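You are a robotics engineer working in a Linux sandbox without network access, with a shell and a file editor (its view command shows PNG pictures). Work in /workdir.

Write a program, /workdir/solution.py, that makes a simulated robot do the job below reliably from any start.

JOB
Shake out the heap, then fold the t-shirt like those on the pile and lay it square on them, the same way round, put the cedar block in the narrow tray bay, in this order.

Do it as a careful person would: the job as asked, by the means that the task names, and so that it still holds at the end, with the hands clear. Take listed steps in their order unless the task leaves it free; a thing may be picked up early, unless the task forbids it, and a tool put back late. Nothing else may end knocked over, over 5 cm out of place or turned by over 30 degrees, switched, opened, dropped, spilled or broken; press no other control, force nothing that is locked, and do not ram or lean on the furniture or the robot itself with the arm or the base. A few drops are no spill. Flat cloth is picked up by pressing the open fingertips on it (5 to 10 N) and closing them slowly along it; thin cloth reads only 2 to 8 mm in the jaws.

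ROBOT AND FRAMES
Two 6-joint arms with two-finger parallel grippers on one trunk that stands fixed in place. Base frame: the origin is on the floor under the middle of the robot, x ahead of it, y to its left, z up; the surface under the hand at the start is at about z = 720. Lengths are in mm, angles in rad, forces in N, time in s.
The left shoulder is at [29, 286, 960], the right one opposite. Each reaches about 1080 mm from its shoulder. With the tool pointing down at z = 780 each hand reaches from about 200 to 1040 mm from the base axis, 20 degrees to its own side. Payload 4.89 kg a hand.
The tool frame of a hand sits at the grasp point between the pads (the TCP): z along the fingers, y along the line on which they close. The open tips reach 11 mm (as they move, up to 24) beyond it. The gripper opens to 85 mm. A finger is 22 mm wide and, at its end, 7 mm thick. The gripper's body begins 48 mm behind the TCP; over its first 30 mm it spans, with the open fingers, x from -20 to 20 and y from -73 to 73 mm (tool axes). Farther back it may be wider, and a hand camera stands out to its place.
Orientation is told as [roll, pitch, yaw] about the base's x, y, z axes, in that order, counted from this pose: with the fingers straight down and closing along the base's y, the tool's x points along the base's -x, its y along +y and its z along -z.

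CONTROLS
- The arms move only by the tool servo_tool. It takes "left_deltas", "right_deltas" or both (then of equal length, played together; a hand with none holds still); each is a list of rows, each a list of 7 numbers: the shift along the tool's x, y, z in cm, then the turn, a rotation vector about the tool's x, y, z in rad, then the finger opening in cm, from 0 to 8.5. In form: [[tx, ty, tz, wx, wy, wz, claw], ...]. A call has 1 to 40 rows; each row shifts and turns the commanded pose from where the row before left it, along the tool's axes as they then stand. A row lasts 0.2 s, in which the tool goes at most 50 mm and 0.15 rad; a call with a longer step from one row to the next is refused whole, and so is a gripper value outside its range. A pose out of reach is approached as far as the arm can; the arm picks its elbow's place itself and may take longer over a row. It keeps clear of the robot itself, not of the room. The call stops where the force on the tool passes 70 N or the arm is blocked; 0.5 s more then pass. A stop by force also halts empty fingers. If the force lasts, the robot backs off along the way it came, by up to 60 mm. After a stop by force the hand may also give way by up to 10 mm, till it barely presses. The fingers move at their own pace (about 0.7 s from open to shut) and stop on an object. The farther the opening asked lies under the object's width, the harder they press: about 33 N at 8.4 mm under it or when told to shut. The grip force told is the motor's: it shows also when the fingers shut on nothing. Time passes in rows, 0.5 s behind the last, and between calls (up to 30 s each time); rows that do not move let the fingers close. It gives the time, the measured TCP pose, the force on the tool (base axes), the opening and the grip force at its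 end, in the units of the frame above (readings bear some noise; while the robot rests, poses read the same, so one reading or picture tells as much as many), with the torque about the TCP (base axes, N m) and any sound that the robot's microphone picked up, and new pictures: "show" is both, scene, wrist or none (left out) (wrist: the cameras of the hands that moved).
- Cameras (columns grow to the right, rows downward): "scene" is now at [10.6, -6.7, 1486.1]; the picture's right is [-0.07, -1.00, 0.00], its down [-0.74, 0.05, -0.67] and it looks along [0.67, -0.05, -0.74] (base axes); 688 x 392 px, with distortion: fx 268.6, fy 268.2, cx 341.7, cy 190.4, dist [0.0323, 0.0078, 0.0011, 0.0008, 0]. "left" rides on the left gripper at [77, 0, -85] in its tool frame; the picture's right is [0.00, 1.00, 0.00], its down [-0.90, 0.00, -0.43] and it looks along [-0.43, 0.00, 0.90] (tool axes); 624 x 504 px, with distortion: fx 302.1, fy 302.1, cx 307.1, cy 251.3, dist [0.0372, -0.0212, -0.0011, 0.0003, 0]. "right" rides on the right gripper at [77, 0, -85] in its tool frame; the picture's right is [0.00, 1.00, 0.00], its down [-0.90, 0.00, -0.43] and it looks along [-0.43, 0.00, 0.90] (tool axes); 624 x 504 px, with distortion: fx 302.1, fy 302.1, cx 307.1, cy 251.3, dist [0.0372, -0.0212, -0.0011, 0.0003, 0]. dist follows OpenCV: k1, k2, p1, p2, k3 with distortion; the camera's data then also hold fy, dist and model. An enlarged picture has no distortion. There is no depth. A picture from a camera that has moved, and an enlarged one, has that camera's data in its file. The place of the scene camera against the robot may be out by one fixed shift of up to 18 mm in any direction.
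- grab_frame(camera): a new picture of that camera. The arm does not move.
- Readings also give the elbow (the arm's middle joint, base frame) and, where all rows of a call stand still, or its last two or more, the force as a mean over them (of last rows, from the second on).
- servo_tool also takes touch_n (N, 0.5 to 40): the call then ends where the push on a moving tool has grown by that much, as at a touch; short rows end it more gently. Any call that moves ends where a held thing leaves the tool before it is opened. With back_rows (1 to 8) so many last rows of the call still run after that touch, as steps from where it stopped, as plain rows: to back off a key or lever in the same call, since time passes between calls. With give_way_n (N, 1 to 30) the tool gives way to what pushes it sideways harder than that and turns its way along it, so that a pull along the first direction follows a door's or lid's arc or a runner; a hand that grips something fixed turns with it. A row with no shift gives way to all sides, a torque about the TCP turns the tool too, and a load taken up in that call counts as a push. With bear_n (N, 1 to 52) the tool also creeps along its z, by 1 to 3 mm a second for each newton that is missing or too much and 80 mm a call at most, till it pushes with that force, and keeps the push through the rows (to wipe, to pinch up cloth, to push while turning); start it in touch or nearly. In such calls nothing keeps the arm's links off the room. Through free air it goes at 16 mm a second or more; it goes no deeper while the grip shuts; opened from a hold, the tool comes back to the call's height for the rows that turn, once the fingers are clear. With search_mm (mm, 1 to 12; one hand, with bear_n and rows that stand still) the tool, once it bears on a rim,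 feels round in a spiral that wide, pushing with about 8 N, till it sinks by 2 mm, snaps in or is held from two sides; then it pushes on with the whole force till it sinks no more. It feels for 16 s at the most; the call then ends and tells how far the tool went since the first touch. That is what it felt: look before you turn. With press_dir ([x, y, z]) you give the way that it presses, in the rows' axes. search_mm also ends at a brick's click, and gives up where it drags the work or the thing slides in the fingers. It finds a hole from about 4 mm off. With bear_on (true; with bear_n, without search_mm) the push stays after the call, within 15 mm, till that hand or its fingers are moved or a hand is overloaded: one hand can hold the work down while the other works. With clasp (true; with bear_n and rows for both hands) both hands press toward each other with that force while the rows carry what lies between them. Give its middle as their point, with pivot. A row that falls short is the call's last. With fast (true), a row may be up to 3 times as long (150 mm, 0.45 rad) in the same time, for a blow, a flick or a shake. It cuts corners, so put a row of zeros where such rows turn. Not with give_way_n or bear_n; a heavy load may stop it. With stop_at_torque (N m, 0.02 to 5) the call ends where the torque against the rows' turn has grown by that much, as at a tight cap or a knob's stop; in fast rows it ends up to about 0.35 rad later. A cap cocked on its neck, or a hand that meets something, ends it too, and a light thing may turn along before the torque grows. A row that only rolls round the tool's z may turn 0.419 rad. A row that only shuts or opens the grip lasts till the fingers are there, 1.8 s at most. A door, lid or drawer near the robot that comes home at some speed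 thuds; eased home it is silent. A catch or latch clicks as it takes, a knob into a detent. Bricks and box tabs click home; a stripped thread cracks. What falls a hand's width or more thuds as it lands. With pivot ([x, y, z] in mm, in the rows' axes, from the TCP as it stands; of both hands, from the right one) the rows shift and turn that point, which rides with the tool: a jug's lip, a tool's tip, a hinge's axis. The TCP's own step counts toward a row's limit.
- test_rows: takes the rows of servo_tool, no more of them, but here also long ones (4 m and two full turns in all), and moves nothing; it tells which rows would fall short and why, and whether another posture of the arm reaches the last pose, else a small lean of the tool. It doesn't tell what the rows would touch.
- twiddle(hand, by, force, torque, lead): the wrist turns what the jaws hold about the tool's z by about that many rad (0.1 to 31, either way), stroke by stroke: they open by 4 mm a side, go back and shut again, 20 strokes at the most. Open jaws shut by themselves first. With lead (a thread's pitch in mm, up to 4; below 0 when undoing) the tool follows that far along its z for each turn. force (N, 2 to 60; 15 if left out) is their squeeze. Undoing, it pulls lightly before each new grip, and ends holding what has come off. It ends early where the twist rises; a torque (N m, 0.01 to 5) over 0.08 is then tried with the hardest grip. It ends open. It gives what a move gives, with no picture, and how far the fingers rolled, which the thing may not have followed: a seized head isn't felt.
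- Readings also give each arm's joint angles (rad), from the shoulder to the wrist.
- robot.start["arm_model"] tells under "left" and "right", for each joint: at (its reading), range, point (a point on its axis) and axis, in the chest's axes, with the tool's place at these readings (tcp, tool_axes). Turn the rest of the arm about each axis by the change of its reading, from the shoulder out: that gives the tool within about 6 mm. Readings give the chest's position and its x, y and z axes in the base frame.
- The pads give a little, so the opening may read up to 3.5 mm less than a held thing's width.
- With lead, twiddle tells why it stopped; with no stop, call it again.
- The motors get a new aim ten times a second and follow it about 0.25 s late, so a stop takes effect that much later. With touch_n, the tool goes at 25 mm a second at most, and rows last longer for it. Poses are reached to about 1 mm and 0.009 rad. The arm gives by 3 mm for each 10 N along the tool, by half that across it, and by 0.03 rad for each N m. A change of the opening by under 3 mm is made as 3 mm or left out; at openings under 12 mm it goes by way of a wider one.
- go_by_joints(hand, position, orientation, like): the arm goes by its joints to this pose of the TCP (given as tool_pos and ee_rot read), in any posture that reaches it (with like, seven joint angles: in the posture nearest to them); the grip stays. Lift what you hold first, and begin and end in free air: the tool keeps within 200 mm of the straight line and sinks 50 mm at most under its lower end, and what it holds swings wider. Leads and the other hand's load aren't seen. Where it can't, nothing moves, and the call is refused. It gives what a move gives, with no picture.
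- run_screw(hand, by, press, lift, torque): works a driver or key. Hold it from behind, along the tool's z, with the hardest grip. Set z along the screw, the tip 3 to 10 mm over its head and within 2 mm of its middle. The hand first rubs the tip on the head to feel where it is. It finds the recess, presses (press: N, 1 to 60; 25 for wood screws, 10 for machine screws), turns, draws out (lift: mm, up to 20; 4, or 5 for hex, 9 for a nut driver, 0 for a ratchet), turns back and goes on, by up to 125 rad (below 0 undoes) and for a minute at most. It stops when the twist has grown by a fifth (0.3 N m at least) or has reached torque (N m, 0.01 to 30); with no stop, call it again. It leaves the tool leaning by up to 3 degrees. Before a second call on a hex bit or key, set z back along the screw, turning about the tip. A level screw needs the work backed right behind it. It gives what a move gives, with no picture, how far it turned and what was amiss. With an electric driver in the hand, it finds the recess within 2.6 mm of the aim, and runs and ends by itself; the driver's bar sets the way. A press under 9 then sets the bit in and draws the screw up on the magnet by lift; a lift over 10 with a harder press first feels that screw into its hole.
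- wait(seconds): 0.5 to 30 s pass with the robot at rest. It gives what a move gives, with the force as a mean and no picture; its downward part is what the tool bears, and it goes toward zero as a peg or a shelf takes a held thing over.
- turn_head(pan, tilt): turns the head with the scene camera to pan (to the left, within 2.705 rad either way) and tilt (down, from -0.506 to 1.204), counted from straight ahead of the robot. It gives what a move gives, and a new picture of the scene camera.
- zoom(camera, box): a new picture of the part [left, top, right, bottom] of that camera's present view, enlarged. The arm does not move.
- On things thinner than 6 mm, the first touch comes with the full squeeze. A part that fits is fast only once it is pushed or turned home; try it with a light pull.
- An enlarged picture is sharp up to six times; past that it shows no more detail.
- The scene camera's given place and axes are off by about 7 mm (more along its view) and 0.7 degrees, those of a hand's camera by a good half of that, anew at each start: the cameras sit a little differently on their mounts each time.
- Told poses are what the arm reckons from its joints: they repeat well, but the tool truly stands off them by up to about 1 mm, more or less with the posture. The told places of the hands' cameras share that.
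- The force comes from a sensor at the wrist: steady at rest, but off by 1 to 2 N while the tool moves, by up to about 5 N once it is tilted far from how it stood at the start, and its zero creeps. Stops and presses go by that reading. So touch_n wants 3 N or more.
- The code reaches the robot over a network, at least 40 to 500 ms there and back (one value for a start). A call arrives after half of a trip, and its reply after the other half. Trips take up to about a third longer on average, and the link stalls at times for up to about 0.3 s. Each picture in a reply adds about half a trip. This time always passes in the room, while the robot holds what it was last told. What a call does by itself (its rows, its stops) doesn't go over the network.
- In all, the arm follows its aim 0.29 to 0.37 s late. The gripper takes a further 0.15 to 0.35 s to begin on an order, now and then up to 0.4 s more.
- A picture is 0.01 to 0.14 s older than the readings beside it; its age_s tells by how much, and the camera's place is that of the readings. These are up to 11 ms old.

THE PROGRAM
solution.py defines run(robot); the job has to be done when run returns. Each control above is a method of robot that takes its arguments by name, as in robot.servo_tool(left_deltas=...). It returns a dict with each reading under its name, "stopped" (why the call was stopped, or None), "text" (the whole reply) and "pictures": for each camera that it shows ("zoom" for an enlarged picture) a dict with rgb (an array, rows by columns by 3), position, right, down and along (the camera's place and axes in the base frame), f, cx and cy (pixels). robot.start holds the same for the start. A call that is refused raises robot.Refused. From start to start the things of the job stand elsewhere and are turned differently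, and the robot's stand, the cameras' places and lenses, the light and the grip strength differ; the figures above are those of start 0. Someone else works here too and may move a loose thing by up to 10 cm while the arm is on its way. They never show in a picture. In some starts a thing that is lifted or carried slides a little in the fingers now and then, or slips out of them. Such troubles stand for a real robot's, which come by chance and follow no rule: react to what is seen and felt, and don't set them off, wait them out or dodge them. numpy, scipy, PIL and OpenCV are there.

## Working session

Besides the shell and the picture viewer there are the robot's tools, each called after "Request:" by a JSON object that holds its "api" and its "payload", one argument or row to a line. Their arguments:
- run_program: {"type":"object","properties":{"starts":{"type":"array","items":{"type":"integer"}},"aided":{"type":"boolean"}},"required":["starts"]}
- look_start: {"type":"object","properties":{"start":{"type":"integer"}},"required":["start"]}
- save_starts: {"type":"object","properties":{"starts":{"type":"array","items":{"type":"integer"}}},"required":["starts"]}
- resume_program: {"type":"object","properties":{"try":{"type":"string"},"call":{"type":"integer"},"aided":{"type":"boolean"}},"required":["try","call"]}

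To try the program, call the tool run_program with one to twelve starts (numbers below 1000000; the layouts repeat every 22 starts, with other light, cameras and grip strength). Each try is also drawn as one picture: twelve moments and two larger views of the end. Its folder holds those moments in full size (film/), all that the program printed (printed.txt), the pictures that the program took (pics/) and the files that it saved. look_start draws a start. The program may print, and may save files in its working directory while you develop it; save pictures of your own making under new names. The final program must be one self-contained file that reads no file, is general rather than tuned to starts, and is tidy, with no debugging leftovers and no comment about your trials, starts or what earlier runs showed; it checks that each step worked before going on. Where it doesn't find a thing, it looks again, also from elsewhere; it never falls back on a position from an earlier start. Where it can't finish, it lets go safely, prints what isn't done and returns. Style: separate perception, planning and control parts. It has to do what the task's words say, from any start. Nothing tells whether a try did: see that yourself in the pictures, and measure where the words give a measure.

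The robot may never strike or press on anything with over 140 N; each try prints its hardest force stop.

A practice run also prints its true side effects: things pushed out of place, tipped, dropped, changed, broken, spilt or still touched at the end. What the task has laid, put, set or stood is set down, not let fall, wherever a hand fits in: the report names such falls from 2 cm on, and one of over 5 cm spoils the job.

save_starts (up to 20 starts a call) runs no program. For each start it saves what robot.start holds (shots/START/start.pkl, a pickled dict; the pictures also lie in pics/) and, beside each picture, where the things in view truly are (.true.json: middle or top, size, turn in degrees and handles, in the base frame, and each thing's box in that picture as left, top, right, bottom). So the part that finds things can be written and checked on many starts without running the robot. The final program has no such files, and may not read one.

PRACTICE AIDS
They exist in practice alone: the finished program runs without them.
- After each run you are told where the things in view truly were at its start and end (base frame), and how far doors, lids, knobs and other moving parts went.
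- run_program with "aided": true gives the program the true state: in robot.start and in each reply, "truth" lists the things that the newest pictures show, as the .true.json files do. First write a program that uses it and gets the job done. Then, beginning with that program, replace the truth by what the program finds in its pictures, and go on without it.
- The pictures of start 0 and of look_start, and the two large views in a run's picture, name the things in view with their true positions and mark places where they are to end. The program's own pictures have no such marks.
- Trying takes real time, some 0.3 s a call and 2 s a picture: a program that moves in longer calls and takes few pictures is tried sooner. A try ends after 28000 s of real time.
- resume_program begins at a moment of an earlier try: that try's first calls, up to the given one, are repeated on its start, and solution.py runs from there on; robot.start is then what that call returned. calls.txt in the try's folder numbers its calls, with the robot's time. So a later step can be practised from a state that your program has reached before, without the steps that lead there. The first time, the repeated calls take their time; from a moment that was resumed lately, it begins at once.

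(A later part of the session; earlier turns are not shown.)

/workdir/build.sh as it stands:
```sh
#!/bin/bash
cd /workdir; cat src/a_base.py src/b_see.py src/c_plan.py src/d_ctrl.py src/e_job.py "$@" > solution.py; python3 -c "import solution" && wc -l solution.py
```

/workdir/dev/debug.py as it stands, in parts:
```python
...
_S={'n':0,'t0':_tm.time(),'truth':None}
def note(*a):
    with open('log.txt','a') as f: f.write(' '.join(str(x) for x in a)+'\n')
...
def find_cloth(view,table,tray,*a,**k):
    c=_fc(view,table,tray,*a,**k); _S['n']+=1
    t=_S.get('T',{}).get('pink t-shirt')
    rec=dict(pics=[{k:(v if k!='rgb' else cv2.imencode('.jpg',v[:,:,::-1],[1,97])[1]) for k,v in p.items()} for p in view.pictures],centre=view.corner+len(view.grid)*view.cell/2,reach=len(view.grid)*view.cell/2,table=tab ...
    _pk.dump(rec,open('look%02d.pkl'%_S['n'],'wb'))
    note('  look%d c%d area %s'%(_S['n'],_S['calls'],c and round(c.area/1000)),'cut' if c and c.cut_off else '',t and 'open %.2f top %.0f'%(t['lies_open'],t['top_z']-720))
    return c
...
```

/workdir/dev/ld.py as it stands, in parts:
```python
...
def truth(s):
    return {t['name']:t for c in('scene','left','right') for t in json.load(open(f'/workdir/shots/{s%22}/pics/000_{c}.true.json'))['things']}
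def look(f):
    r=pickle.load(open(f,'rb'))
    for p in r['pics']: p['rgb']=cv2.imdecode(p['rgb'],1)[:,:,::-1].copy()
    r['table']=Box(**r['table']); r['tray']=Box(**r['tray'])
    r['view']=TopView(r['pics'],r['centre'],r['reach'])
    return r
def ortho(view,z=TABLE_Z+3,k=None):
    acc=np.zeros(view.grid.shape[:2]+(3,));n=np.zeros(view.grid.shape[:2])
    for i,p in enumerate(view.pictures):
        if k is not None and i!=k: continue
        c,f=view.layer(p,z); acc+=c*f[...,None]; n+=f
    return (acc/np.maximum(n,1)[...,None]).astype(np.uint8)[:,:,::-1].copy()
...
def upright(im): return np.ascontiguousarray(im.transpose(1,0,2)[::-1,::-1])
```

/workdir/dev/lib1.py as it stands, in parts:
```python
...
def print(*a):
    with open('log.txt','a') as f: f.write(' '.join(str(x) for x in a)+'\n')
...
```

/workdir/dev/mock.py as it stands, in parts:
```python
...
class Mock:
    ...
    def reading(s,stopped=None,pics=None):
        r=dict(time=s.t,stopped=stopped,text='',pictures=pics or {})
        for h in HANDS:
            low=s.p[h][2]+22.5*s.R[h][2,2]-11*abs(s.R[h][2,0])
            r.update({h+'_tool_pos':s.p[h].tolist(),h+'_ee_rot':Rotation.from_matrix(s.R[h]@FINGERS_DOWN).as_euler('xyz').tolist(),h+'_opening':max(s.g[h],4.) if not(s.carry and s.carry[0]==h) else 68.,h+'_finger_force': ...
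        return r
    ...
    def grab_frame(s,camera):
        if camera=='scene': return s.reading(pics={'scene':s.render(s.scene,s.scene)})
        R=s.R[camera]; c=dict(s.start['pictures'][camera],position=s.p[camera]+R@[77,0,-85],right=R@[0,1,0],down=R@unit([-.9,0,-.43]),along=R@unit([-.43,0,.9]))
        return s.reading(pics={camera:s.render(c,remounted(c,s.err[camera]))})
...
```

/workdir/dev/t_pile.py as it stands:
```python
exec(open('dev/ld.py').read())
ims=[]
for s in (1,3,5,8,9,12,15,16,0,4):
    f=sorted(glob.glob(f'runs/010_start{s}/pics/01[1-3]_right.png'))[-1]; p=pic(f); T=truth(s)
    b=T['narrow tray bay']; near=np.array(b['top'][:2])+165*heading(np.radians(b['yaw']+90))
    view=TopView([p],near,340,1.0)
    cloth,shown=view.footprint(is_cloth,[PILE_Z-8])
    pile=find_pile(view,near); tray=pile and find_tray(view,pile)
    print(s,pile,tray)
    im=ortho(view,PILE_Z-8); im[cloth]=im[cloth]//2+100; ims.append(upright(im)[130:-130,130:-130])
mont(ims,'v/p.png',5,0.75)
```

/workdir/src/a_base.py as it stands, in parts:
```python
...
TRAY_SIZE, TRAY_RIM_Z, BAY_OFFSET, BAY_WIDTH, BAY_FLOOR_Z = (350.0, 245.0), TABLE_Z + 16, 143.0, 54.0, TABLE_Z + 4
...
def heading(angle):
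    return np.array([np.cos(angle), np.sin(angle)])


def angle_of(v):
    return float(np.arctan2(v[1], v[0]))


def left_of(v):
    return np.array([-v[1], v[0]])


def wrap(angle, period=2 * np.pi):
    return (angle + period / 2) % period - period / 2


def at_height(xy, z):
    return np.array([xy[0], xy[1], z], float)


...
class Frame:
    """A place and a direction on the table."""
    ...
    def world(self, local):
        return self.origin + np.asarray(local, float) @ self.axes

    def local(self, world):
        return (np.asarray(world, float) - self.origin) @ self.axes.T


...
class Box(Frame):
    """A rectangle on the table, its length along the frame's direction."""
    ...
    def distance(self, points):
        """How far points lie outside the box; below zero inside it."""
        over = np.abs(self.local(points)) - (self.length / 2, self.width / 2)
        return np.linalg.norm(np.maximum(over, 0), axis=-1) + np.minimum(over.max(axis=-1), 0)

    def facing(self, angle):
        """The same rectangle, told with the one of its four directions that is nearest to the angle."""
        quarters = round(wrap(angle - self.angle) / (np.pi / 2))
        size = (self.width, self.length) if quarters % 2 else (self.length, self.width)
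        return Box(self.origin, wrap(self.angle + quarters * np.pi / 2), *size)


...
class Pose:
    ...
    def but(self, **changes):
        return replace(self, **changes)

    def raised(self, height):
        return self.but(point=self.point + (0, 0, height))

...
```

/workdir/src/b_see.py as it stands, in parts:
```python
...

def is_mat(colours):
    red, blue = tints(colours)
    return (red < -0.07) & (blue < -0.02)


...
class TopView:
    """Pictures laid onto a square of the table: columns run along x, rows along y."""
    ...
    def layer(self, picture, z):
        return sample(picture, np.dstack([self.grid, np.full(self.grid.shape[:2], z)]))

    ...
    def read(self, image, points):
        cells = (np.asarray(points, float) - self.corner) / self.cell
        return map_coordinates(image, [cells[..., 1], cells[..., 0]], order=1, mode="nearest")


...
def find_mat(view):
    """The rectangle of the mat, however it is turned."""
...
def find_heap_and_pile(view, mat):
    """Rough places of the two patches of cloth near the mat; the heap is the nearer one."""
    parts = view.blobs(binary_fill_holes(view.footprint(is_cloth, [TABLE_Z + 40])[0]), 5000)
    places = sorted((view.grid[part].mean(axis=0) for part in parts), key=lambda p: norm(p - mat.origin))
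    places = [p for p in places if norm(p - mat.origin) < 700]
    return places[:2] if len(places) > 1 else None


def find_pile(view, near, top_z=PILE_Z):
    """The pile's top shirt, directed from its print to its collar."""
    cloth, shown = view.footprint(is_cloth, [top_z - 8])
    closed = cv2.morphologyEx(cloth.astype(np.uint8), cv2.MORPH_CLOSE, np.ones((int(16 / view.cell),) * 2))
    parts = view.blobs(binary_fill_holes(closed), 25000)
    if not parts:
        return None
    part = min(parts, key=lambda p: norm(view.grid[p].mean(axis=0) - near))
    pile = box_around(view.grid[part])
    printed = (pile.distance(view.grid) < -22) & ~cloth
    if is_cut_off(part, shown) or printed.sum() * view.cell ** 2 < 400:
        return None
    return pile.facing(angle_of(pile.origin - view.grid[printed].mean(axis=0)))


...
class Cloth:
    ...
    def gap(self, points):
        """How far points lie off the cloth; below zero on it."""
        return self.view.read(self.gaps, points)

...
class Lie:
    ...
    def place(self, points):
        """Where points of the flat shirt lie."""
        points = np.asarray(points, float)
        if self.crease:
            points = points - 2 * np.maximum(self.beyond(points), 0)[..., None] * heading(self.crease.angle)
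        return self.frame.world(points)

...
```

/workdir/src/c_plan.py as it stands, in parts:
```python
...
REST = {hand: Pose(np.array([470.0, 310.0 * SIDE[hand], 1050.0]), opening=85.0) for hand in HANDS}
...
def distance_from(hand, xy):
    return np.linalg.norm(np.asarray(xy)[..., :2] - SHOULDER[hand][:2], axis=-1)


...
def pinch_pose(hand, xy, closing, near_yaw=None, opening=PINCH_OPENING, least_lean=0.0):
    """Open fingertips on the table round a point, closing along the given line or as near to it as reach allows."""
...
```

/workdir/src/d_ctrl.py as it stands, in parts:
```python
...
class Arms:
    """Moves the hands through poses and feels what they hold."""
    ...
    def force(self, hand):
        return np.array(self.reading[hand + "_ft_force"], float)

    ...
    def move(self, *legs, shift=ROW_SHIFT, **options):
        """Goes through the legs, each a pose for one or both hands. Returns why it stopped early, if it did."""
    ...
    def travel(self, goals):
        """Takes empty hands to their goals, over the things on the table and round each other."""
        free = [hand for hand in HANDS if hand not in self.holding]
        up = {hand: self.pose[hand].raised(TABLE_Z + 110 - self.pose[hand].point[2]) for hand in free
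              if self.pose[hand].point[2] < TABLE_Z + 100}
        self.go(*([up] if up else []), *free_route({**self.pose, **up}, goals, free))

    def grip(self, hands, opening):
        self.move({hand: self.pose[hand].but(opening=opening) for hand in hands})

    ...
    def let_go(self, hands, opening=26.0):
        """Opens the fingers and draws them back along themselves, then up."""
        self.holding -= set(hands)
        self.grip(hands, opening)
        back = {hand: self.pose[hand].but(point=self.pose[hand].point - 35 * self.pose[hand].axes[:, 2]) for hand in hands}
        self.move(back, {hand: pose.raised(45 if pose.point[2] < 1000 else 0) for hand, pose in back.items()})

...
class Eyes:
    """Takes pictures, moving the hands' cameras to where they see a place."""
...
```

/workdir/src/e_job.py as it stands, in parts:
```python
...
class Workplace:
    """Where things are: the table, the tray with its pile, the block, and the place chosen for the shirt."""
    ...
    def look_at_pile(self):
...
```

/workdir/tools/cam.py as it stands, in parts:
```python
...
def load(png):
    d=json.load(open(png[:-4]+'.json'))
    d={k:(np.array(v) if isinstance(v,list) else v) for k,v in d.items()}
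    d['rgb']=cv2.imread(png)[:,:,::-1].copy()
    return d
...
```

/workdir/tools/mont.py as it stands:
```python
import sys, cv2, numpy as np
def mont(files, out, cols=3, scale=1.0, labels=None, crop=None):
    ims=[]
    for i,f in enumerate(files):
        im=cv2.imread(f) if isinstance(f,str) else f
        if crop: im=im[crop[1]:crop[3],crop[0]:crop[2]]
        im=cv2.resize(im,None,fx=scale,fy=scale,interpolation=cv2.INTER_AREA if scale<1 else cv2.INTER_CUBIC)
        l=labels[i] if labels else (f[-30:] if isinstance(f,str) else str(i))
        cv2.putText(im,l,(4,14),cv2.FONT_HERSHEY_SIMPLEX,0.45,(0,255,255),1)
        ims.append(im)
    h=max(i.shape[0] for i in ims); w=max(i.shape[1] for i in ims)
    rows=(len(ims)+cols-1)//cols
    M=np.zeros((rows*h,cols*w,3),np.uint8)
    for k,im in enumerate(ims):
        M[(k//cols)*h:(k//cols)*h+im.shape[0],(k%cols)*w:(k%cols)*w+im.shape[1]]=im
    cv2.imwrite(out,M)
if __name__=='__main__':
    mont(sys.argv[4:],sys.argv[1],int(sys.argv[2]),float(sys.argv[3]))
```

View /workdir/v/p.png

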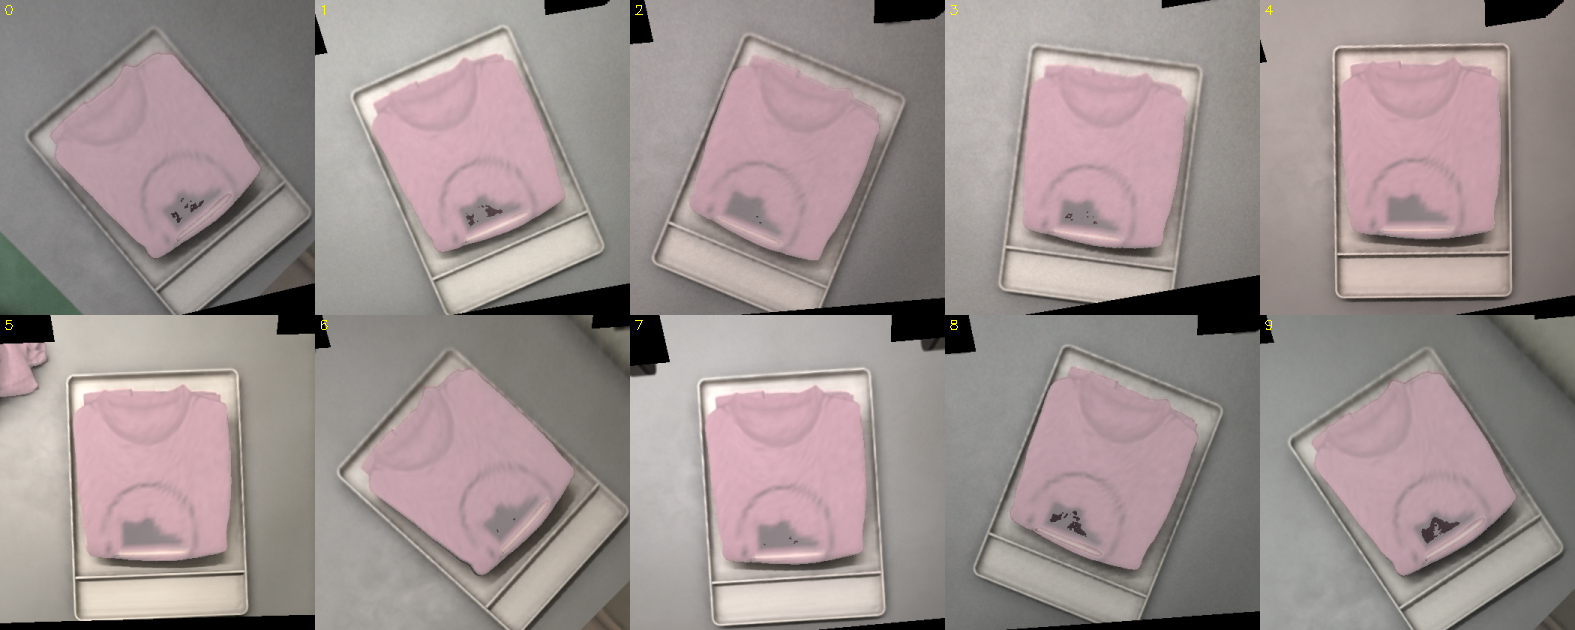

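```bash
cd /workdir; cat runs/010_start4/log.txt | tail -50; cat > dev/looks.py <<'EOF'
exec(open('dev/ld.py').read())
run_dir=sys.argv[1]; sel=[int(x) for x in sys.argv[4:]]; ims=[];labs=[]
for f in sorted(glob.glob(run_dir+'/look*.pkl')):
    n=int(f[-6:-4])
    if sel and n not in sel: continue
    r=look(f); c=find_cloth(r['view'],r['table'],r['tray'])
    R=float(sys.argv[3])
    v=TopView(r['pics'],c.centre if c else r['centre'],R,R/200)
    im=ortho(v,k=0 if len(r['pics'])==1 else None)
    if r['released'] is not None:
        for q in r['released']: cv2.circle(im,tuple(((q-v.corner)/v.cell).astype(int).tolist()),3,(0,255,0),1)
    ims.append(upright(im)); labs.append(f"{n} c{r['call']} a{c and round(c.area/1000)}")
mont(ims,'v/l.png',int(sys.argv[2]),1.0,labs)
EOF
ls runs/010_start4/look*; python3 dev/looks.py runs/010_start4 4 330 12 13 14 15 16 17 18 19
```

```text
> take_tail c100 t203 r945
  look9 c102 area 74 cut open 0.34 top 167
  pinch {'l': (4.4, [695.0, 257.0], 0.0)}
> lay_pair c105 t214 r1010
spreading goes on after: stopped in row 12 (left hand): the arm was blocked (hand on something outside); the commanded pose is now the measured one
> put_down c106 t218 r1031
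  look10 c115 area 46  open 0.27 top 65
  flat 6.830 [ 755. -117.] 97 print False
> take_tip c115 t235 r1102
  pinch {'l': (4.4, [745.0, 295.0], 0.0)}
> trail c119 t245 r1119
> take_tail c122 t255 r1196
  look11 c124 area 69 cut open 0.33 top 181
  pinch {'r': (4.8, [602.0, 7.0], 0.0)}
> lay_pair c128 t265 r1256
spreading goes on after: stopped in row 12 (left hand): the force on the tool passed its limit at 70 N (the readings are from after the stop); the commanded pose is now the measured one
> put_down c129 t268 r1273
  look12 c138 area 46  open 0.27 top 76
  flat 6.965 [ 617. -130.] 63 print False
> take_tip c138 t284 r1338
  pinch {'l': (6.1, [731.0, 259.0], 0.0)}
> trail c142 t294 r1356
> take_tail c145 t304 r1413
  look13 c147 area 67 cut open 0.31 top 178
  pinch {'r': (5.4, [707.0, 34.0], 0.0)}
> lay_pair c150 t312 r1472
  span 437
  look14 c160 area 128  open 0.71 top 40
  flat 0.774 [971. 121.] 181 print False
  creased 0.083 [124.   8.] 182
> take_pair c160 t335 r1592
  pinch {'l': (3.7, [558.0, 271.0], 0.0), 'r': (6.5, [562.0, -38.0], 0.0)}
> lay_by_hem c163 t343 r1611
  span 331
  print toward True
> lay_toward_robot c169 t352 r1661
  look15 c175 area 167  open 0.92 top 32
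  flat 0.093 [959.  98.] 179 print False
> fold_side c175 t362 r1701
  pinch {'r': (2.4, [525.0, 272.0], 0.15), 'l': (7.5, [811.0, 302.0], 0.0)}
  look16 c184 area 132  open 0.73 top 35
> fold_side c184 t384 r1785
  pinch {'l': (3.1, [514.0, -52.0], 0.0), 'r': (6.5, [804.0, -97.0], 0.0)}
  look17 c193 area 95  open 0.54 top 34
> fold_across c193 t402 r1849
  pinch {'l': (6.1, [498.0, 186.0], 0.0), 'r': (5.1, [501.0, 30.0], 0.0)}
  look18 c203 area 48  open 0.28 top 39
> stack c203 t420 r1927
  pinch {'r': (7.5, [647.0, 102.0], 0.0)}
end c216 t455 r2051
runs/010_start4/look01.pkl
runs/010_start4/look02.pkl
runs/010_start4/look03.pkl
runs/010_start4/look04.pkl
runs/010_start4/look05.pkl
runs/010_start4/look06.pkl
runs/010_start4/look07.pkl
runs/010_start4/look08.pkl
runs/010_start4/look09.pkl
runs/010_start4/look10.pkl
runs/010_start4/look11.pkl
runs/010_start4/look12.pkl
runs/010_start4/look13.pkl
runs/010_start4/look14.pkl
runs/010_start4/look15.pkl
runs/010_start4/look16.pkl
runs/010_start4/look17.pkl
runs/010_start4/look18.pkl
```

View /workdir/v/l.png

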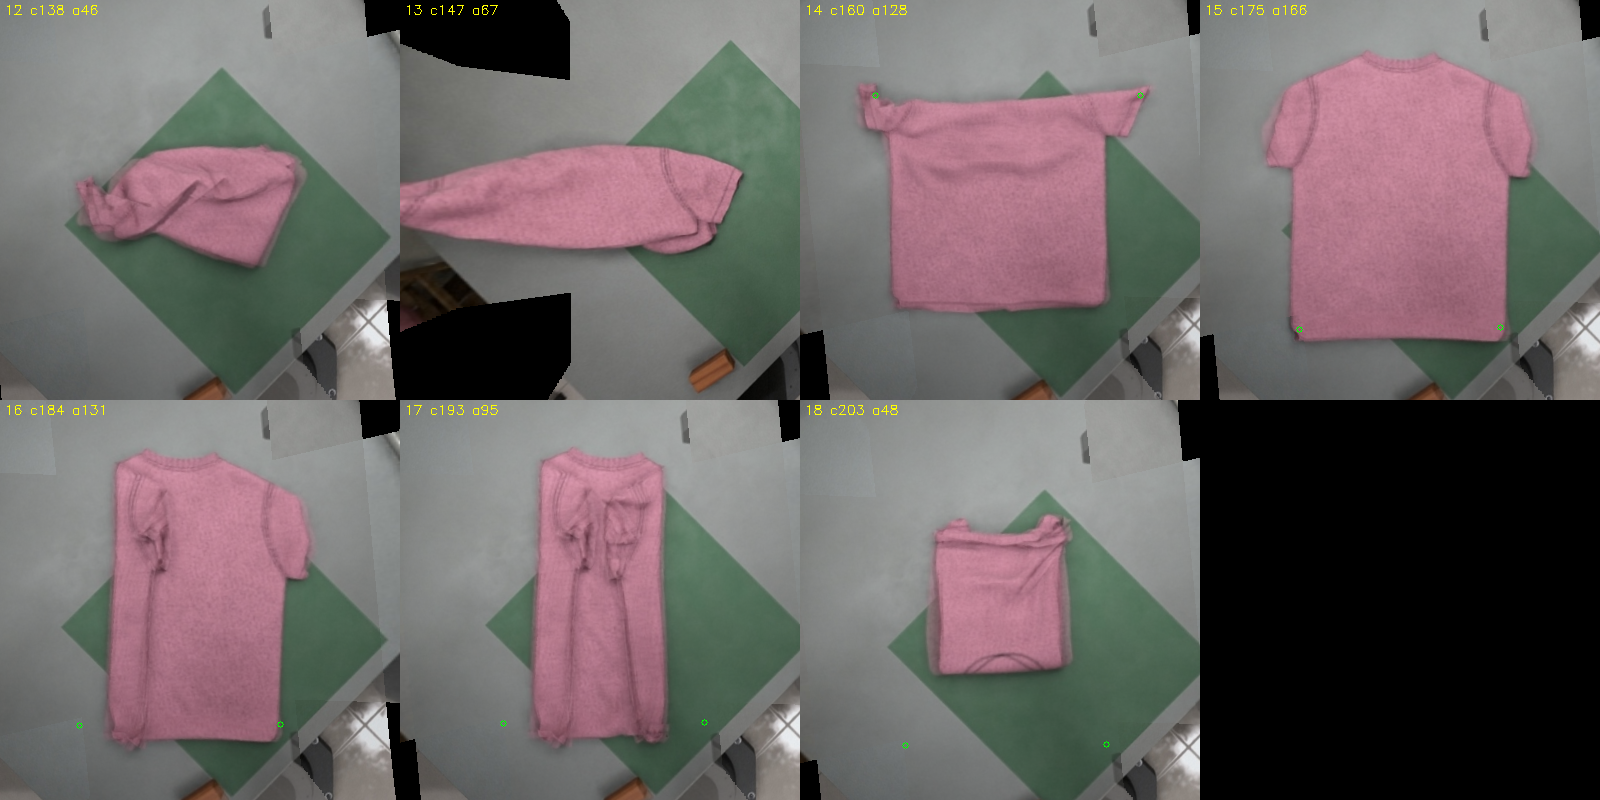

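```bash
cd /workdir; tail -22 runs/010_start4/moves.txt; ls runs/010_start4/film runs/010_start4/pics | tail -30; python3 tools/mont.py v/p.png 2 1.2 $(ls runs/010_start4/pics/*right.png | tail -2)
```

```text
189 t397.0 n1 L[513, 43, 751] F[0.4, 0.8, 3.6] o26.9 g0 R[798, 84, 751] F[0.0, -0.3, 2.8] o25.8 g0 
190 t398.1 n2 L[513, 60, 820] F[0.5, 0.3, -0.1] o25.8 g0 R[792, 96, 820] F[0.2, -0.2, -0.1] o25.5 g0 
191 t401.8 n15 L[713, 231, 1169] F[-0.2, 0.6, 1.4] o84.7 g0 R[736, -18, 1170] F[0.5, -1.0, 0.4] o85.3 g0 
194 t405.0 n10 L[499, 186, 812] F[-0.2, 0.5, 0.8] o36.0 g0 R[499, 30, 814] F[0.5, -0.9, 0.7] o36.4 g0 
195 t406.7 n5 L[499, 186, 746] F[0.6, 1.6, 10.9] o37.1 g2 R[502, 31, 747] F[0.8, -1.9, 11.5] o38.1 g2 
196 t408.1 n1 L[499, 186, 748] F[1.6, -0.6, 17.4] o6.1 g22 R[503, 32, 749] F[1.6, 0.1, 17.7] o5.1 g22 
197 t410.0 n6 L[408, 186, 778] F[0.1, 0.4, 0.7] o5.4 g22 R[412, 31, 778] F[0.9, -0.9, 0.2] o4.4 g22 
198 t414.3 n18 L[848, 187, 763] F[0.0, 1.1, 1.5] o5.4 g23 R[842, 26, 765] F[0.6, -1.1, 1.1] o4.4 g22 
199 t415.8 n1 L[848, 188, 763] F[0.0, 1.4, 1.4] o26.5 g0 R[842, 28, 765] F[0.5, -0.7, 0.5] o26.5 g0 
200 t417.2 n2 L[861, 190, 840] F[-0.3, 0.5, 1.4] o26.5 g0 R[848, 20, 843] F[0.8, -1.0, 0.2] o26.5 g0 
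201 t420.5 n9 L[712, 232, 1170] F[0.0, 0.5, 1.1] o84.7 g0 R[734, -15, 1169] F[0.2, -1.0, 0.1] o85.3 g0 
204 t424.2 n13 R[954, -341, 1067] F[0.1, -0.1, 0.4] o85.3 g0 
206 t428.6 n11 L[470, 309, 1051] F[0.2, 0.1, 1.3] o84.7 g0 
207 t432.9 n14 R[646, 101, 812] F[-0.1, -1.5, 0.2] o50.3 g0 
208 t434.6 n5 R[648, 102, 746] F[0.4, 0.1, 7.4] o51.7 g1 
209 t436.5 n1 R[649, 103, 750] F[2.2, -0.2, 16.3] o7.5 g14 
210 t439.8 n9 R[820, 108, 1062] F[0.2, -1.5, -0.5] o4.4 g22 
211 t445.8 n25 R[1098, -312, 1044] F[0.2, -0.3, -1.3] o4.1 g22 
212 t448.9 n12 R[972, -402, 794] F[0.8, 0.7, 1.7] o4.1 g22 
213 t450.4 n1 R[972, -402, 793] F[0.2, 0.3, 0.1] o36.0 g0 
214 t451.4 n2 R[950, -418, 859] F[0.1, -0.3, -0.9] o36.0 g0 
215 t454.7 n12 R[954, -340, 1065] F[0.2, -0.7, 0.3] o85.3 g0 
180_right.json
180_right.png
194_left.json
194_left.png
195_right.json
195_right.png
203_scene.json
203_scene.png
204_zoom.json
204_zoom.png
209_left.json
209_left.png
210_right.json
210_right.png
219_left.json
219_left.png
220_right.json
220_right.png
229_left.json
229_left.png
230_right.json
230_right.png
240_left.json
240_left.png
241_right.json
241_right.png
243_right.json
243_right.png
255_right.json
255_right.png
```

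View /workdir/v/p.png

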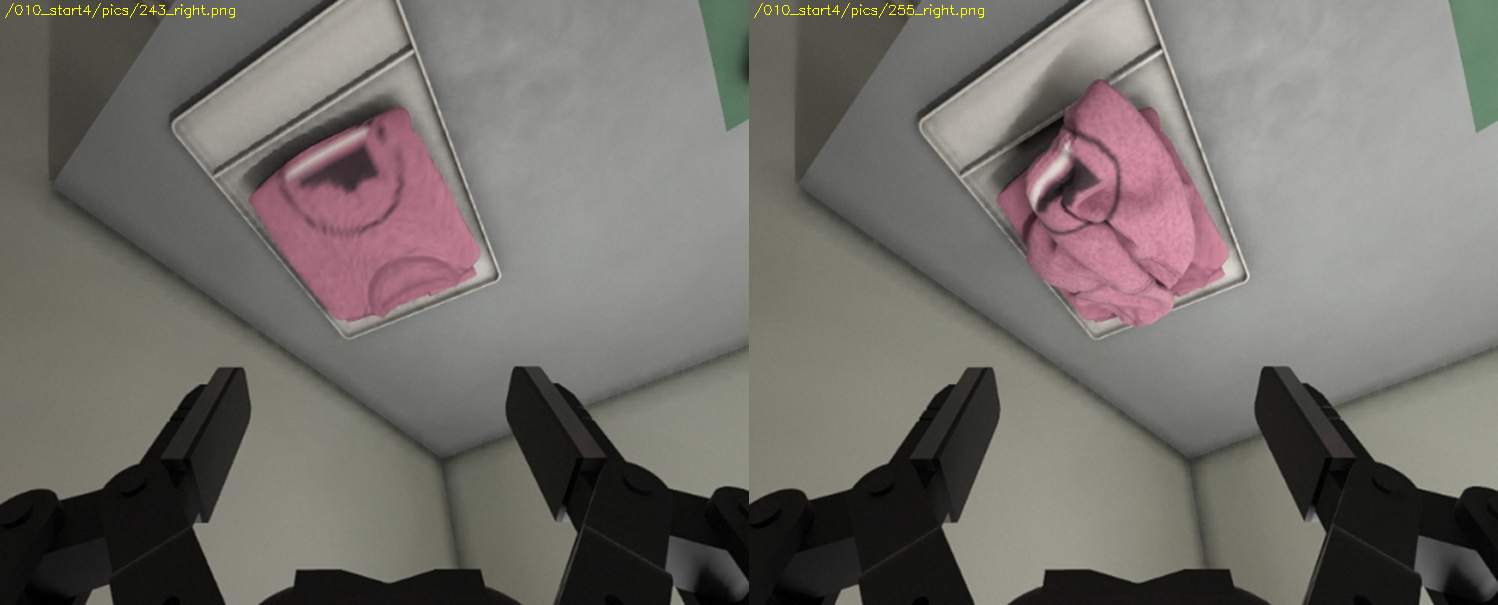

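```bash
cd /workdir; cat shots/0/pics/000_right.true.json | python3 -c "
import json,sys
d=json.load(sys.stdin)
for k,v in d.items():
    if k!='things': print(k,v)
for t in d['things']: print(t)"; cat > dev/geo.py <<'EOF'
exec(open('dev/ld.py').read())
for s in range(22):
    T=truth(s); b=T['narrow tray bay']; a=np.radians(b['yaw']+90); tray=Box(np.array(b['top'][:2])+143*heading(a),a,*TRAY_SIZE); pile=Frame(tray.world((23,0)),a)
    st=pickle.load(open(f'shots/{s}/start.pkl','rb')); v=TopView([st['pictures']['scene']],(600,0),1000,4.0)
    mat=find_mat(v); hp=find_heap_and_pile(v,mat); m=mat.facing(angle_of(hp[1]-mat.origin)+np.pi/2)
    c=pile.world([(-122,107),(-122,-107),(122,107),(122,-107)])
    print(s,'mat',m.origin.round(),round(np.degrees(m.angle)),'pile',pile.origin.round(),round(np.degrees(a)),'loc',m.local(tray.origin).round(),round(np.degrees(wrap(a-m.angle))),'L',distance_from('left',c).round(),'R',distance_from('right',c).round())
EOF
python3 dev/geo.py; cat runs/010_start4/printed.txt | tail -20
```

```text
time_s 0.0
{'name': 'pink t-shirt', 'centre': [695.0, 29.0, 755.0], 'corners': [[763.0, 138.0, 724.0], [595.0, 57.0, 726.0], [629.0, -69.0, 730.0], [780.0, -9.0, 730.0]], 'top_z': 847.0, 'own_corners': [[700.0, 110.0, 722.0], [718.0, 34.0, 721.0], [597.0, 12.0, 721.0], [768.0, 90.0, 723.0]], 'lies_open': 0.17, 'neck': [642.0, -62.0, 721.0], 'box': [367, 198, 493, 318]}
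{'name': 'cedar block', 'centre': [540.0, 277.0, 731.0], 'size': [70.0, 30.0, 22.0], 'yaw': -103.0, 'tilt': 0, 'foot_top_z': [720.0, 742.0], 'box': [588, 152, 634, 185]}
{'name': 'narrow tray bay', 'top': [566.0, -317.0, 724.0], 'size': [230.0, 54.0], 'yaw': -112.0}
{'name': 'folded pink t-shirt', 'centre': [724.0, -376.0, 755.0], 'size': [215.0, 244.0, 21.0], 'yaw': -111.0, 'tilt': 0, 'foot_top_z': [745.0, 765.0], 'box': [101, 208, 249, 352]}
{'name': 'white clothes tray', 'centre': [699.0, -370.0, 728.0], 'size': [245.0, 350.0, 16.0], 'yaw': -112.0, 'tilt': 0, 'foot_top_z': [720.0, 736.0], 'box': [92, 133, 286, 363]}
0 mat [674.  42.] 0 pile [ 720. -379.] -22 loc [  25. -413.] -22 L [ 879.  992. 1103. 1195.] R [616. 507. 819. 740.]
1 mat [691.  56.] 46 pile [ 997. -230.] 40 loc [ -13. -417.] -6 L [1009. 1221. 1079. 1279.] R [ 799.  913. 1024. 1115.]
2 mat [790. 140.] 0 pile [ 815. -408.] -1 loc [   2. -547.] -1 L [ 959. 1126. 1138. 1282.] R [646. 638. 887. 880.]
3 mat [781. 151.] -1 pile [ 833. -296.] 24 loc [  37. -456.] 25 L [ 910. 1115. 1015. 1202.] R [641. 705. 883. 931.]
4 mat [652.  12.] 45 pile [1072. -330.] 34 loc [  32. -534.] -11 L [1121. 1328. 1209. 1403.] R [ 858.  973. 1081. 1175.]
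5 mat [618. 100.] 0 pile [ 659. -386.] -22 loc [  20. -478.] -22 L [ 845.  968. 1064. 1165.] R [555. 446. 757. 681.]
6 mat [669.  85.] 45 pile [1012. -236.] 50 loc [  -7. -471.] 5 L [1044. 1258. 1069. 1279.] R [ 807.  956. 1009. 1132.]
7 mat [678.  52.] 0 pile [ 703. -498.] -3 loc [   2. -548.] -3 L [ 961. 1141. 1123. 1280.] R [528. 545. 771. 783.]
8 mat [730. 120.] 0 pile [ 750. -336.] -8 loc [  -2. -453.] -8 L [ 862. 1011. 1062. 1186.] R [620. 555. 844. 797.]
9 mat [710. 104.] 0 pile [ 774. -331.] 1 loc [  41. -436.] 1 L [ 875. 1045. 1053. 1198.] R [621. 594. 857. 838.]
10 mat [730.  90.] 0 pile [ 769. -352.] -5 loc [  16. -440.] -5 L [ 887. 1043. 1079. 1211.] R [625. 579. 856. 823.]
11 mat [649.  12.] 45 pile [ 993. -264.] 50 loc [  22. -440.] 5 L [1048. 1262. 1066. 1276.] R [ 783.  936.  982. 1108.]
12 mat [580. 126.] 0 pile [ 609. -388.] 2 loc [   6. -515.] 2 L [ 823. 1015.  965. 1133.] R [444. 438. 682. 678.]
13 mat [636.  22.] 45 pile [1046. -302.] 31 loc [  43. -513.] -14 L [1078. 1283. 1181. 1370.] R [ 840.  938. 1071. 1149.]
14 mat [734. 106.] 0 pile [ 776. -388.] -7 loc [  19. -491.] -7 L [ 917. 1071. 1112. 1242.] R [627. 585. 859. 829.]
15 mat [687. -25.] 44 pile [1082. -351.] 48 loc [  32. -510.] 4 L [1168. 1382. 1191. 1402.] R [ 862. 1024. 1050. 1187.]
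16 mat [715.  78.] -1 pile [ 783. -348.] 4 loc [  51. -427.] 5 L [ 895. 1073. 1062. 1215.] R [617. 610. 857. 852.]
17 mat [644. 114.] 0 pile [ 663. -445.] -1 loc [  -4. -558.] -1 L [ 897. 1082. 1052. 1213.] R [490. 496. 731. 735.]
18 mat [790. 142.] 0 pile [ 799. -305.] 14 loc [ -13. -452.] 14 L [ 881. 1074. 1020. 1191.] R [624. 647. 868. 884.]
19 mat [774. 156.] 0 pile [ 781. -352.] -4 loc [ -16. -506.] -4 L [ 894. 1052. 1084. 1218.] R [634. 592. 866. 836.]
20 mat [678.  44.] 0 pile [ 692. -508.] -10 loc [  -8. -548.] -10 L [ 961. 1126. 1143. 1285.] R [532. 523. 771. 765.]
21 mat [ 659. -378.] -44 pile [ 295. -801.] -51 loc [  14. -554.] -7 L [1086. 1196. 1310. 1402.] R [326. 362. 569. 589.]
```

```bash
cd /workdir; python3 - <<'EOF'
import re
s=open('src/b_see.py').read()
s=s.replace('''def is_mat(colours):''','''def is_ink(colours, cloth):
    """The dark parts of the print, told from the brightness of the cloth in this mask."""
    red = cv2.GaussianBlur(colours[..., 0], (0, 0), 0.8)
    return red < 0.52 * np.median(red[cloth])


def is_mat(colours):''')
s=s.replace('''    printed = (pile.distance(view.grid) < -22) & ~cloth
''','''    printed = (pile.distance(view.grid) < -22) & is_ink(view.layer(view.pictures[0], top_z)[0], part)
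''')
open('src/b_see.py','w').write(s)
EOF
python3 dev/t_pile.py
cat > dev/x_tray.py <<'EOF'
def _experiment(robot):
    arms=Arms(robot); eyes=Eyes(robot,arms); place=Workplace(arms,eyes); tray=place.tray; h='right'
    def tell(tag):
        T=_S['T']; note(tag,'tray',T['white clothes tray']['centre'],T['white clothes tray']['yaw'],'pile',T['folded pink t-shirt']['centre'],T['folded pink t-shirt']['yaw'])
    tell('before')
    xy=tray.world((-173,0)); pose=pinch_pose(h,xy,heading(tray.angle),opening=26.0).raised(7.5)
    arms.travel({'left':REST['left'],h:pose.raised(70)})
    note(arms.move({h:pose},touch_n=8.0)); arms.grip([h],0.0); note('gap',arms.gap(h))
    start=arms.pose[h]
    way=at_height(-heading(place.mat.angle),0); side=at_height(left_of(heading(place.mat.angle)),0)
    r=arms.move({h:start.but(point=start.point+side*20)},shift=5.0,touch_n=12.0); note('first',r,arms.force(h),arms.reading[h+'_moment'])
    if r: 
        arms.let_go([h]); return
    for k in (60,100,140):
        r=arms.move({h:start.but(point=start.point+side*k)},shift=12.0); note(k,r,arms.force(h),arms.reading[h+'_moment'],arms.gap(h))
        robot.grab_frame(camera='right'); robot.grab_frame(camera='scene'); tell('out')
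    r=arms.move({h:start},shift=15.0); note(r,arms.force(h),arms.reading[h+'_moment'])
    arms.let_go([h]); place.look_at_pile(); tell('back')
EOF
./build.sh dev/debug.py dev/x_tray.py
```

```text
1 Box(origin=array([1000.25378418, -230.80886841]), angle=np.float64(0.730658285350442), length=234.3690948486328, width=209.5703887939453) Box(origin=array([ 984.09941866, -245.26093671]), angle=np.float64(0.698028559405274), length=350.0, width=245.0)
3 Box(origin=array([ 837.80133057, -292.82556152]), angle=np.float64(0.43779132580178226), length=233.0321502685547, width=207.8269805908203) Box(origin=array([ 818.13332193, -303.89768602]), angle=np.float64(0.41373605556732107), length=350.0, width=245.0)
5 Box(origin=array([ 655.41461182, -379.7331543 ]), angle=np.float64(-0.36314704834655087), length=236.79937744140625, width=212.49501037597656) Box(origin=array([ 632.40274779, -373.90889314]), angle=np.float64(-0.39156566758779565), length=350.0, width=245.0)
8 Box(origin=array([ 748.79925537, -334.77084351]), angle=np.float64(-0.10537728959280024), length=234.61436462402344, width=209.9156036376953) Box(origin=array([ 726.5215974 , -334.59609107]), angle=np.float64(-0.13261527033334541), length=350.0, width=245.0)
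9 Box(origin=array([ 783.87097168, -336.05630493]), angle=np.float64(0.04583942723639334), length=240.09617614746094, width=213.76605224609375) Box(origin=array([ 758.20683883, -341.50512882]), angle=np.float64(0.008547100064557611), length=350.0, width=245.0)
12 Box(origin=array([ 605.18267822, -383.4894104 ]), angle=np.float64(0.06656816654816033), length=232.01828002929688, width=207.40623474121094) Box(origin=array([ 582.60467988, -386.53929307]), angle=np.float64(0.03889878389618939), length=350.0, width=245.0)
15 Box(origin=array([1082.47314453, -348.25881958]), angle=np.float64(0.8611151621397637), length=234.32017517089844, width=209.44300842285156) Box(origin=array([1068.97848292, -364.77212184]), angle=np.float64(0.8325877950343048), length=350.0, width=245.0)
16 Box(origin=array([ 775.84558105, -349.4654541 ]), angle=np.float64(0.09966865399340419), length=234.53025817871094, width=208.7587890625) Box(origin=array([ 753.80772532, -353.3265003 ]), angle=np.float64(0.06291701982945375), length=350.0, width=245.0)
0 Box(origin=array([ 722.5682373 , -378.25326538]), angle=np.float64(-0.3553770095501356), length=234.00193786621094, width=209.73284912109375) Box(origin=array([ 700.17559934, -372.85289053]), angle=np.float64(-0.38213986572360525), length=350.0, width=245.0)
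4 Box(origin=array([1070.51416016, -328.14535522]), angle=np.float64(0.6202494189311274), length=235.05276489257812, width=208.8970184326172) Box(origin=array([1053.10930829, -340.83844728]), angle=np.float64(0.5870203722384959), length=350.0, width=245.0)
1399 solution.py
```

Request:
{"api": "run_program", "payload": {
  "starts": [3,15],
  "aided": true
}}

```text
start 3: the program ran to its end; ended at 44 s after 30 calls; force stops 0; side effects: none; picture: runs/011_start3/film.png
truly, at the start (base frame, mm): pink t-shirt middle [795.0, 129.0, 755.0], its own corners (two of the hem, then the upper outer ends) [[800.0, 210.0, 722.0], [818.0, 134.0, 721.0], [697.0, 112.0, 721.0], [868.0, 190.0, 723.0]], the middle of its top edge [742.0, 38.0, 721.0], 17% lying open; cedar block middle [642.0, 394.0, 731.0], turned -75.0 degrees; narrow tray bay top [681.0, -364.0, 724.0], turned -66.0 degrees; folded pink t-shirt middle [834.0, -292.0, 755.0], turned -66.0 degrees; white clothes tray middle [812.0, -306.0, 728.0], turned -66.0 degrees; folded black t-shirt middle [842.0, -293.0, 734.0], turned -67.0 degrees
truly, at the end (base frame, mm): pink t-shirt middle [795.0, 129.0, 755.0], its own corners (two of the hem, then the upper outer ends) [[800.0, 210.0, 722.0], [818.0, 134.0, 721.0], [697.0, 112.0, 721.0], [868.0, 190.0, 723.0]], the middle of its top edge [742.0, 38.0, 721.0], 17% lying open; cedar block middle [642.0, 394.0, 731.0], turned -75.0 degrees; narrow tray bay top [683.0, -362.0, 724.0], turned -65.0 degrees; folded pink t-shirt middle [835.0, -288.0, 755.0], turned -65.0 degrees; folded black t-shirt middle [844.0, -289.0, 734.0], turned -66.0 degrees; white clothes tray middle [813.0, -302.0, 728.0], turned -65.0 degrees

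start 15: the program ran to its end; ended at 45 s after 30 calls; force stops 0; side effects: none; picture: runs/011_start15/film.png
truly, at the start (base frame, mm): pink t-shirt middle [718.0, -18.0, 755.0], its own corners (two of the hem, then the upper outer ends) [[665.0, 42.0, 722.0], [731.0, 1.0, 721.0], [661.0, -100.0, 721.0], [727.0, 76.0, 723.0]], the middle of its top edge [745.0, -120.0, 721.0], 17% lying open; cedar block middle [456.0, 26.0, 731.0], turned -81.0 degrees; narrow tray bay top [971.0, -474.0, 724.0], turned -42.0 degrees
truly, at the end (base frame, mm): pink t-shirt middle [718.0, -18.0, 755.0], its own corners (two of the hem, then the upper outer ends) [[665.0, 42.0, 722.0], [731.0, 1.0, 721.0], [661.0, -100.0, 721.0], [727.0, 76.0, 723.0]], the middle of its top edge [745.0, -120.0, 721.0], 17% lying open; cedar block middle [456.0, 26.0, 731.0], turned -81.0 degrees; narrow tray bay top [972.0, -471.0, 724.0], turned -42.0 degrees; folded pink t-shirt middle [1081.0, -343.0, 755.0], turned -41.0 degrees; folded black t-shirt middle [1089.0, -336.0, 734.0], turned -42.0 degrees; white clothes tray middle [1067.0, -364.0, 728.0], turned -42.0 degrees
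```

```bash
cd /workdir; for s in 3 15; do cat runs/011_start$s/log.txt; tail -12 runs/011_start$s/moves.txt; done
```

```text
> __init__ c0 t0 r0
  cal {'left': [-2.1, 2.1, -5.3, -3.6, 2.5, 1.0], 'right': [-0.3, -5.0, -2.7, -0.9, -0.5, -1.3]} mat [785. 148.] 396 367 work [1030.  153.] 3.14
  pile [ 833. -295.] 25 234 208 bay [ 683. -364.] [681.0, -364.0, 724.0] [834.0, -292.0, 755.0] block [641. 394.] [642.0, 394.0, 731.0]
before tray [812.0, -306.0, 728.0] -66.0 pile [834.0, -292.0, 755.0] -66.0
None
gap 2.9
first None [-0.6 -1.1 -0.3] [-0.3, -0.18, -0.23]
60 None [-0.3 -1.2  0.5] [0.03, -0.03, -0.24] 3.1
out tray [813.0, -247.0, 728.0] -67.0 pile [835.0, -233.0, 755.0] -66.0
100 None [-0.1 -2.   0.1] [0.11, -0.03, -0.19] 3.1
out tray [813.0, -206.0, 728.0] -66.0 pile [835.0, -192.0, 755.0] -66.0
140 None [ 0.6 -1.7 -0.3] [0.05, 0.06, -0.21] 3.1
out tray [813.0, -165.0, 728.0] -66.0 pile [835.0, -152.0, 755.0] -66.0
None [-0.1  1.8  0.4] [-0.31, -0.08, 0.18]
back tray [813.0, -302.0, 728.0] -65.0 pile [835.0, -288.0, 755.0] -65.0
end c30 t43 r52
10 t15.0 n11 R[802, -285, 1066] F[-0.3, 0.2, 0.1] o85.2 g0 
13 t21.4 n11 L[470, 310, 1049] F[0.3, 0.0, 0.0] o85.2 g0 R[656, -375, 821] F[-0.2, 0.1, 0.3] o25.6 g0 
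14 t25.1 n2 R[655, -376, 750] F[0.0, -0.6, 0.3] o25.6 g0 
15 t26.7 n1 R[655, -376, 750] F[-0.7, 0.5, 0.1] o2.9 g32 
16 t28.5 n5 R[655, -356, 750] F[-0.6, -1.1, -0.3] o3.1 g33 
17 t30.3 n4 R[655, -316, 750] F[-0.3, -1.2, 0.5] o3.1 g32 
20 t32.4 n4 R[654, -276, 750] F[-0.1, -2.0, 0.1] o3.1 g33 
23 t34.5 n4 R[655, -236, 750] F[0.6, -1.7, -0.3] o3.1 g33 
26 t37.7 n10 R[656, -375, 750] F[-0.1, 1.8, 0.4] o3.1 g33 
27 t39.2 n1 R[656, -375, 750] F[0.2, 0.1, 0.1] o25.9 g0 
28 t40.4 n2 R[655, -375, 830] F[-0.1, -0.2, 0.0] o25.9 g0 
29 t43.2 n10 R[824, -296, 1065] F[-0.2, -0.1, 0.0] o85.2 g0 
> __init__ c0 t0 r0
  cal {'left': [0.2, -2.2, -1.7, -4.5, -1.5, 0.8], 'right': [0.3, -0.6, 0.1, 0.3, 0.3, 0.5]} mat [697. -11.] 392 362 work [997.  22.] 3.04
  pile [1081. -348.] 50 234 209 bay [ 971. -470.] [971.0, -474.0, 724.0] [1082.0, -346.0, 755.0] block [456.  26.] [456.0, 26.0, 731.0]
before tray [1068.0, -367.0, 728.0] -42.0 pile [1082.0, -346.0, 755.0] -42.0
None
gap 2.9
first None [ 0.8 -0.4  0.5] [-0.13, -0.2, -0.18]
60 None [ 0.8 -1.1  0.9] [0.2, 0.01, -0.2] 3.2
out tray [1026.0, -324.0, 728.0] -42.0 pile [1041.0, -303.0, 755.0] -42.0
100 None [ 0.1 -1.9  1.5] [0.07, 0.05, -0.13] 3.2
out tray [999.0, -295.0, 728.0] -42.0 pile [1014.0, -274.0, 755.0] -42.0
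140 None [ 0.7 -1.6  0.1] [-0.04, -0.09, -0.16] 3.2
out tray [970.0, -267.0, 728.0] -42.0 pile [985.0, -246.0, 755.0] -42.0
None [-2.7  1.   3.6] [0.19, 0.11, 0.18]
back tray [1067.0, -364.0, 728.0] -42.0 pile [1081.0, -343.0, 755.0] -41.0
end c30 t44 r49
10 t15.4 n12 R[929, -362, 1064] F[-0.3, 0.2, 0.8] o85.3 g0 
13 t21.8 n10 L[470, 310, 1050] F[0.7, -0.1, -0.2] o85.3 g0 R[951, -492, 821] F[-1.0, -0.4, 0.8] o26.1 g0 
14 t25.5 n2 R[951, -492, 750] F[-0.6, -0.2, 0.4] o26.1 g0 
15 t27.0 n1 R[951, -492, 750] F[-0.8, -0.5, 1.6] o2.9 g18 
16 t28.9 n5 R[937, -478, 750] F[0.8, -0.4, 0.5] o3.2 g18 
17 t30.6 n4 R[907, -450, 750] F[0.8, -1.1, 0.9] o3.2 g18 
20 t32.9 n4 R[880, -421, 750] F[0.1, -1.9, 1.5] o3.2 g18 
23 t35.2 n4 R[852, -393, 750] F[0.7, -1.6, 0.1] o3.2 g18 
26 t38.7 n10 R[950, -492, 750] F[-2.7, 1.0, 3.6] o3.2 g18 
27 t40.2 n1 R[951, -492, 749] F[-0.4, -0.4, 0.4] o26.1 g0 
28 t41.5 n2 R[951, -492, 828] F[0.0, 0.0, -0.3] o26.1 g0 
29 t44.2 n8 R[940, -358, 1067] F[0.8, -0.6, 0.3] o85.3 g0 
```

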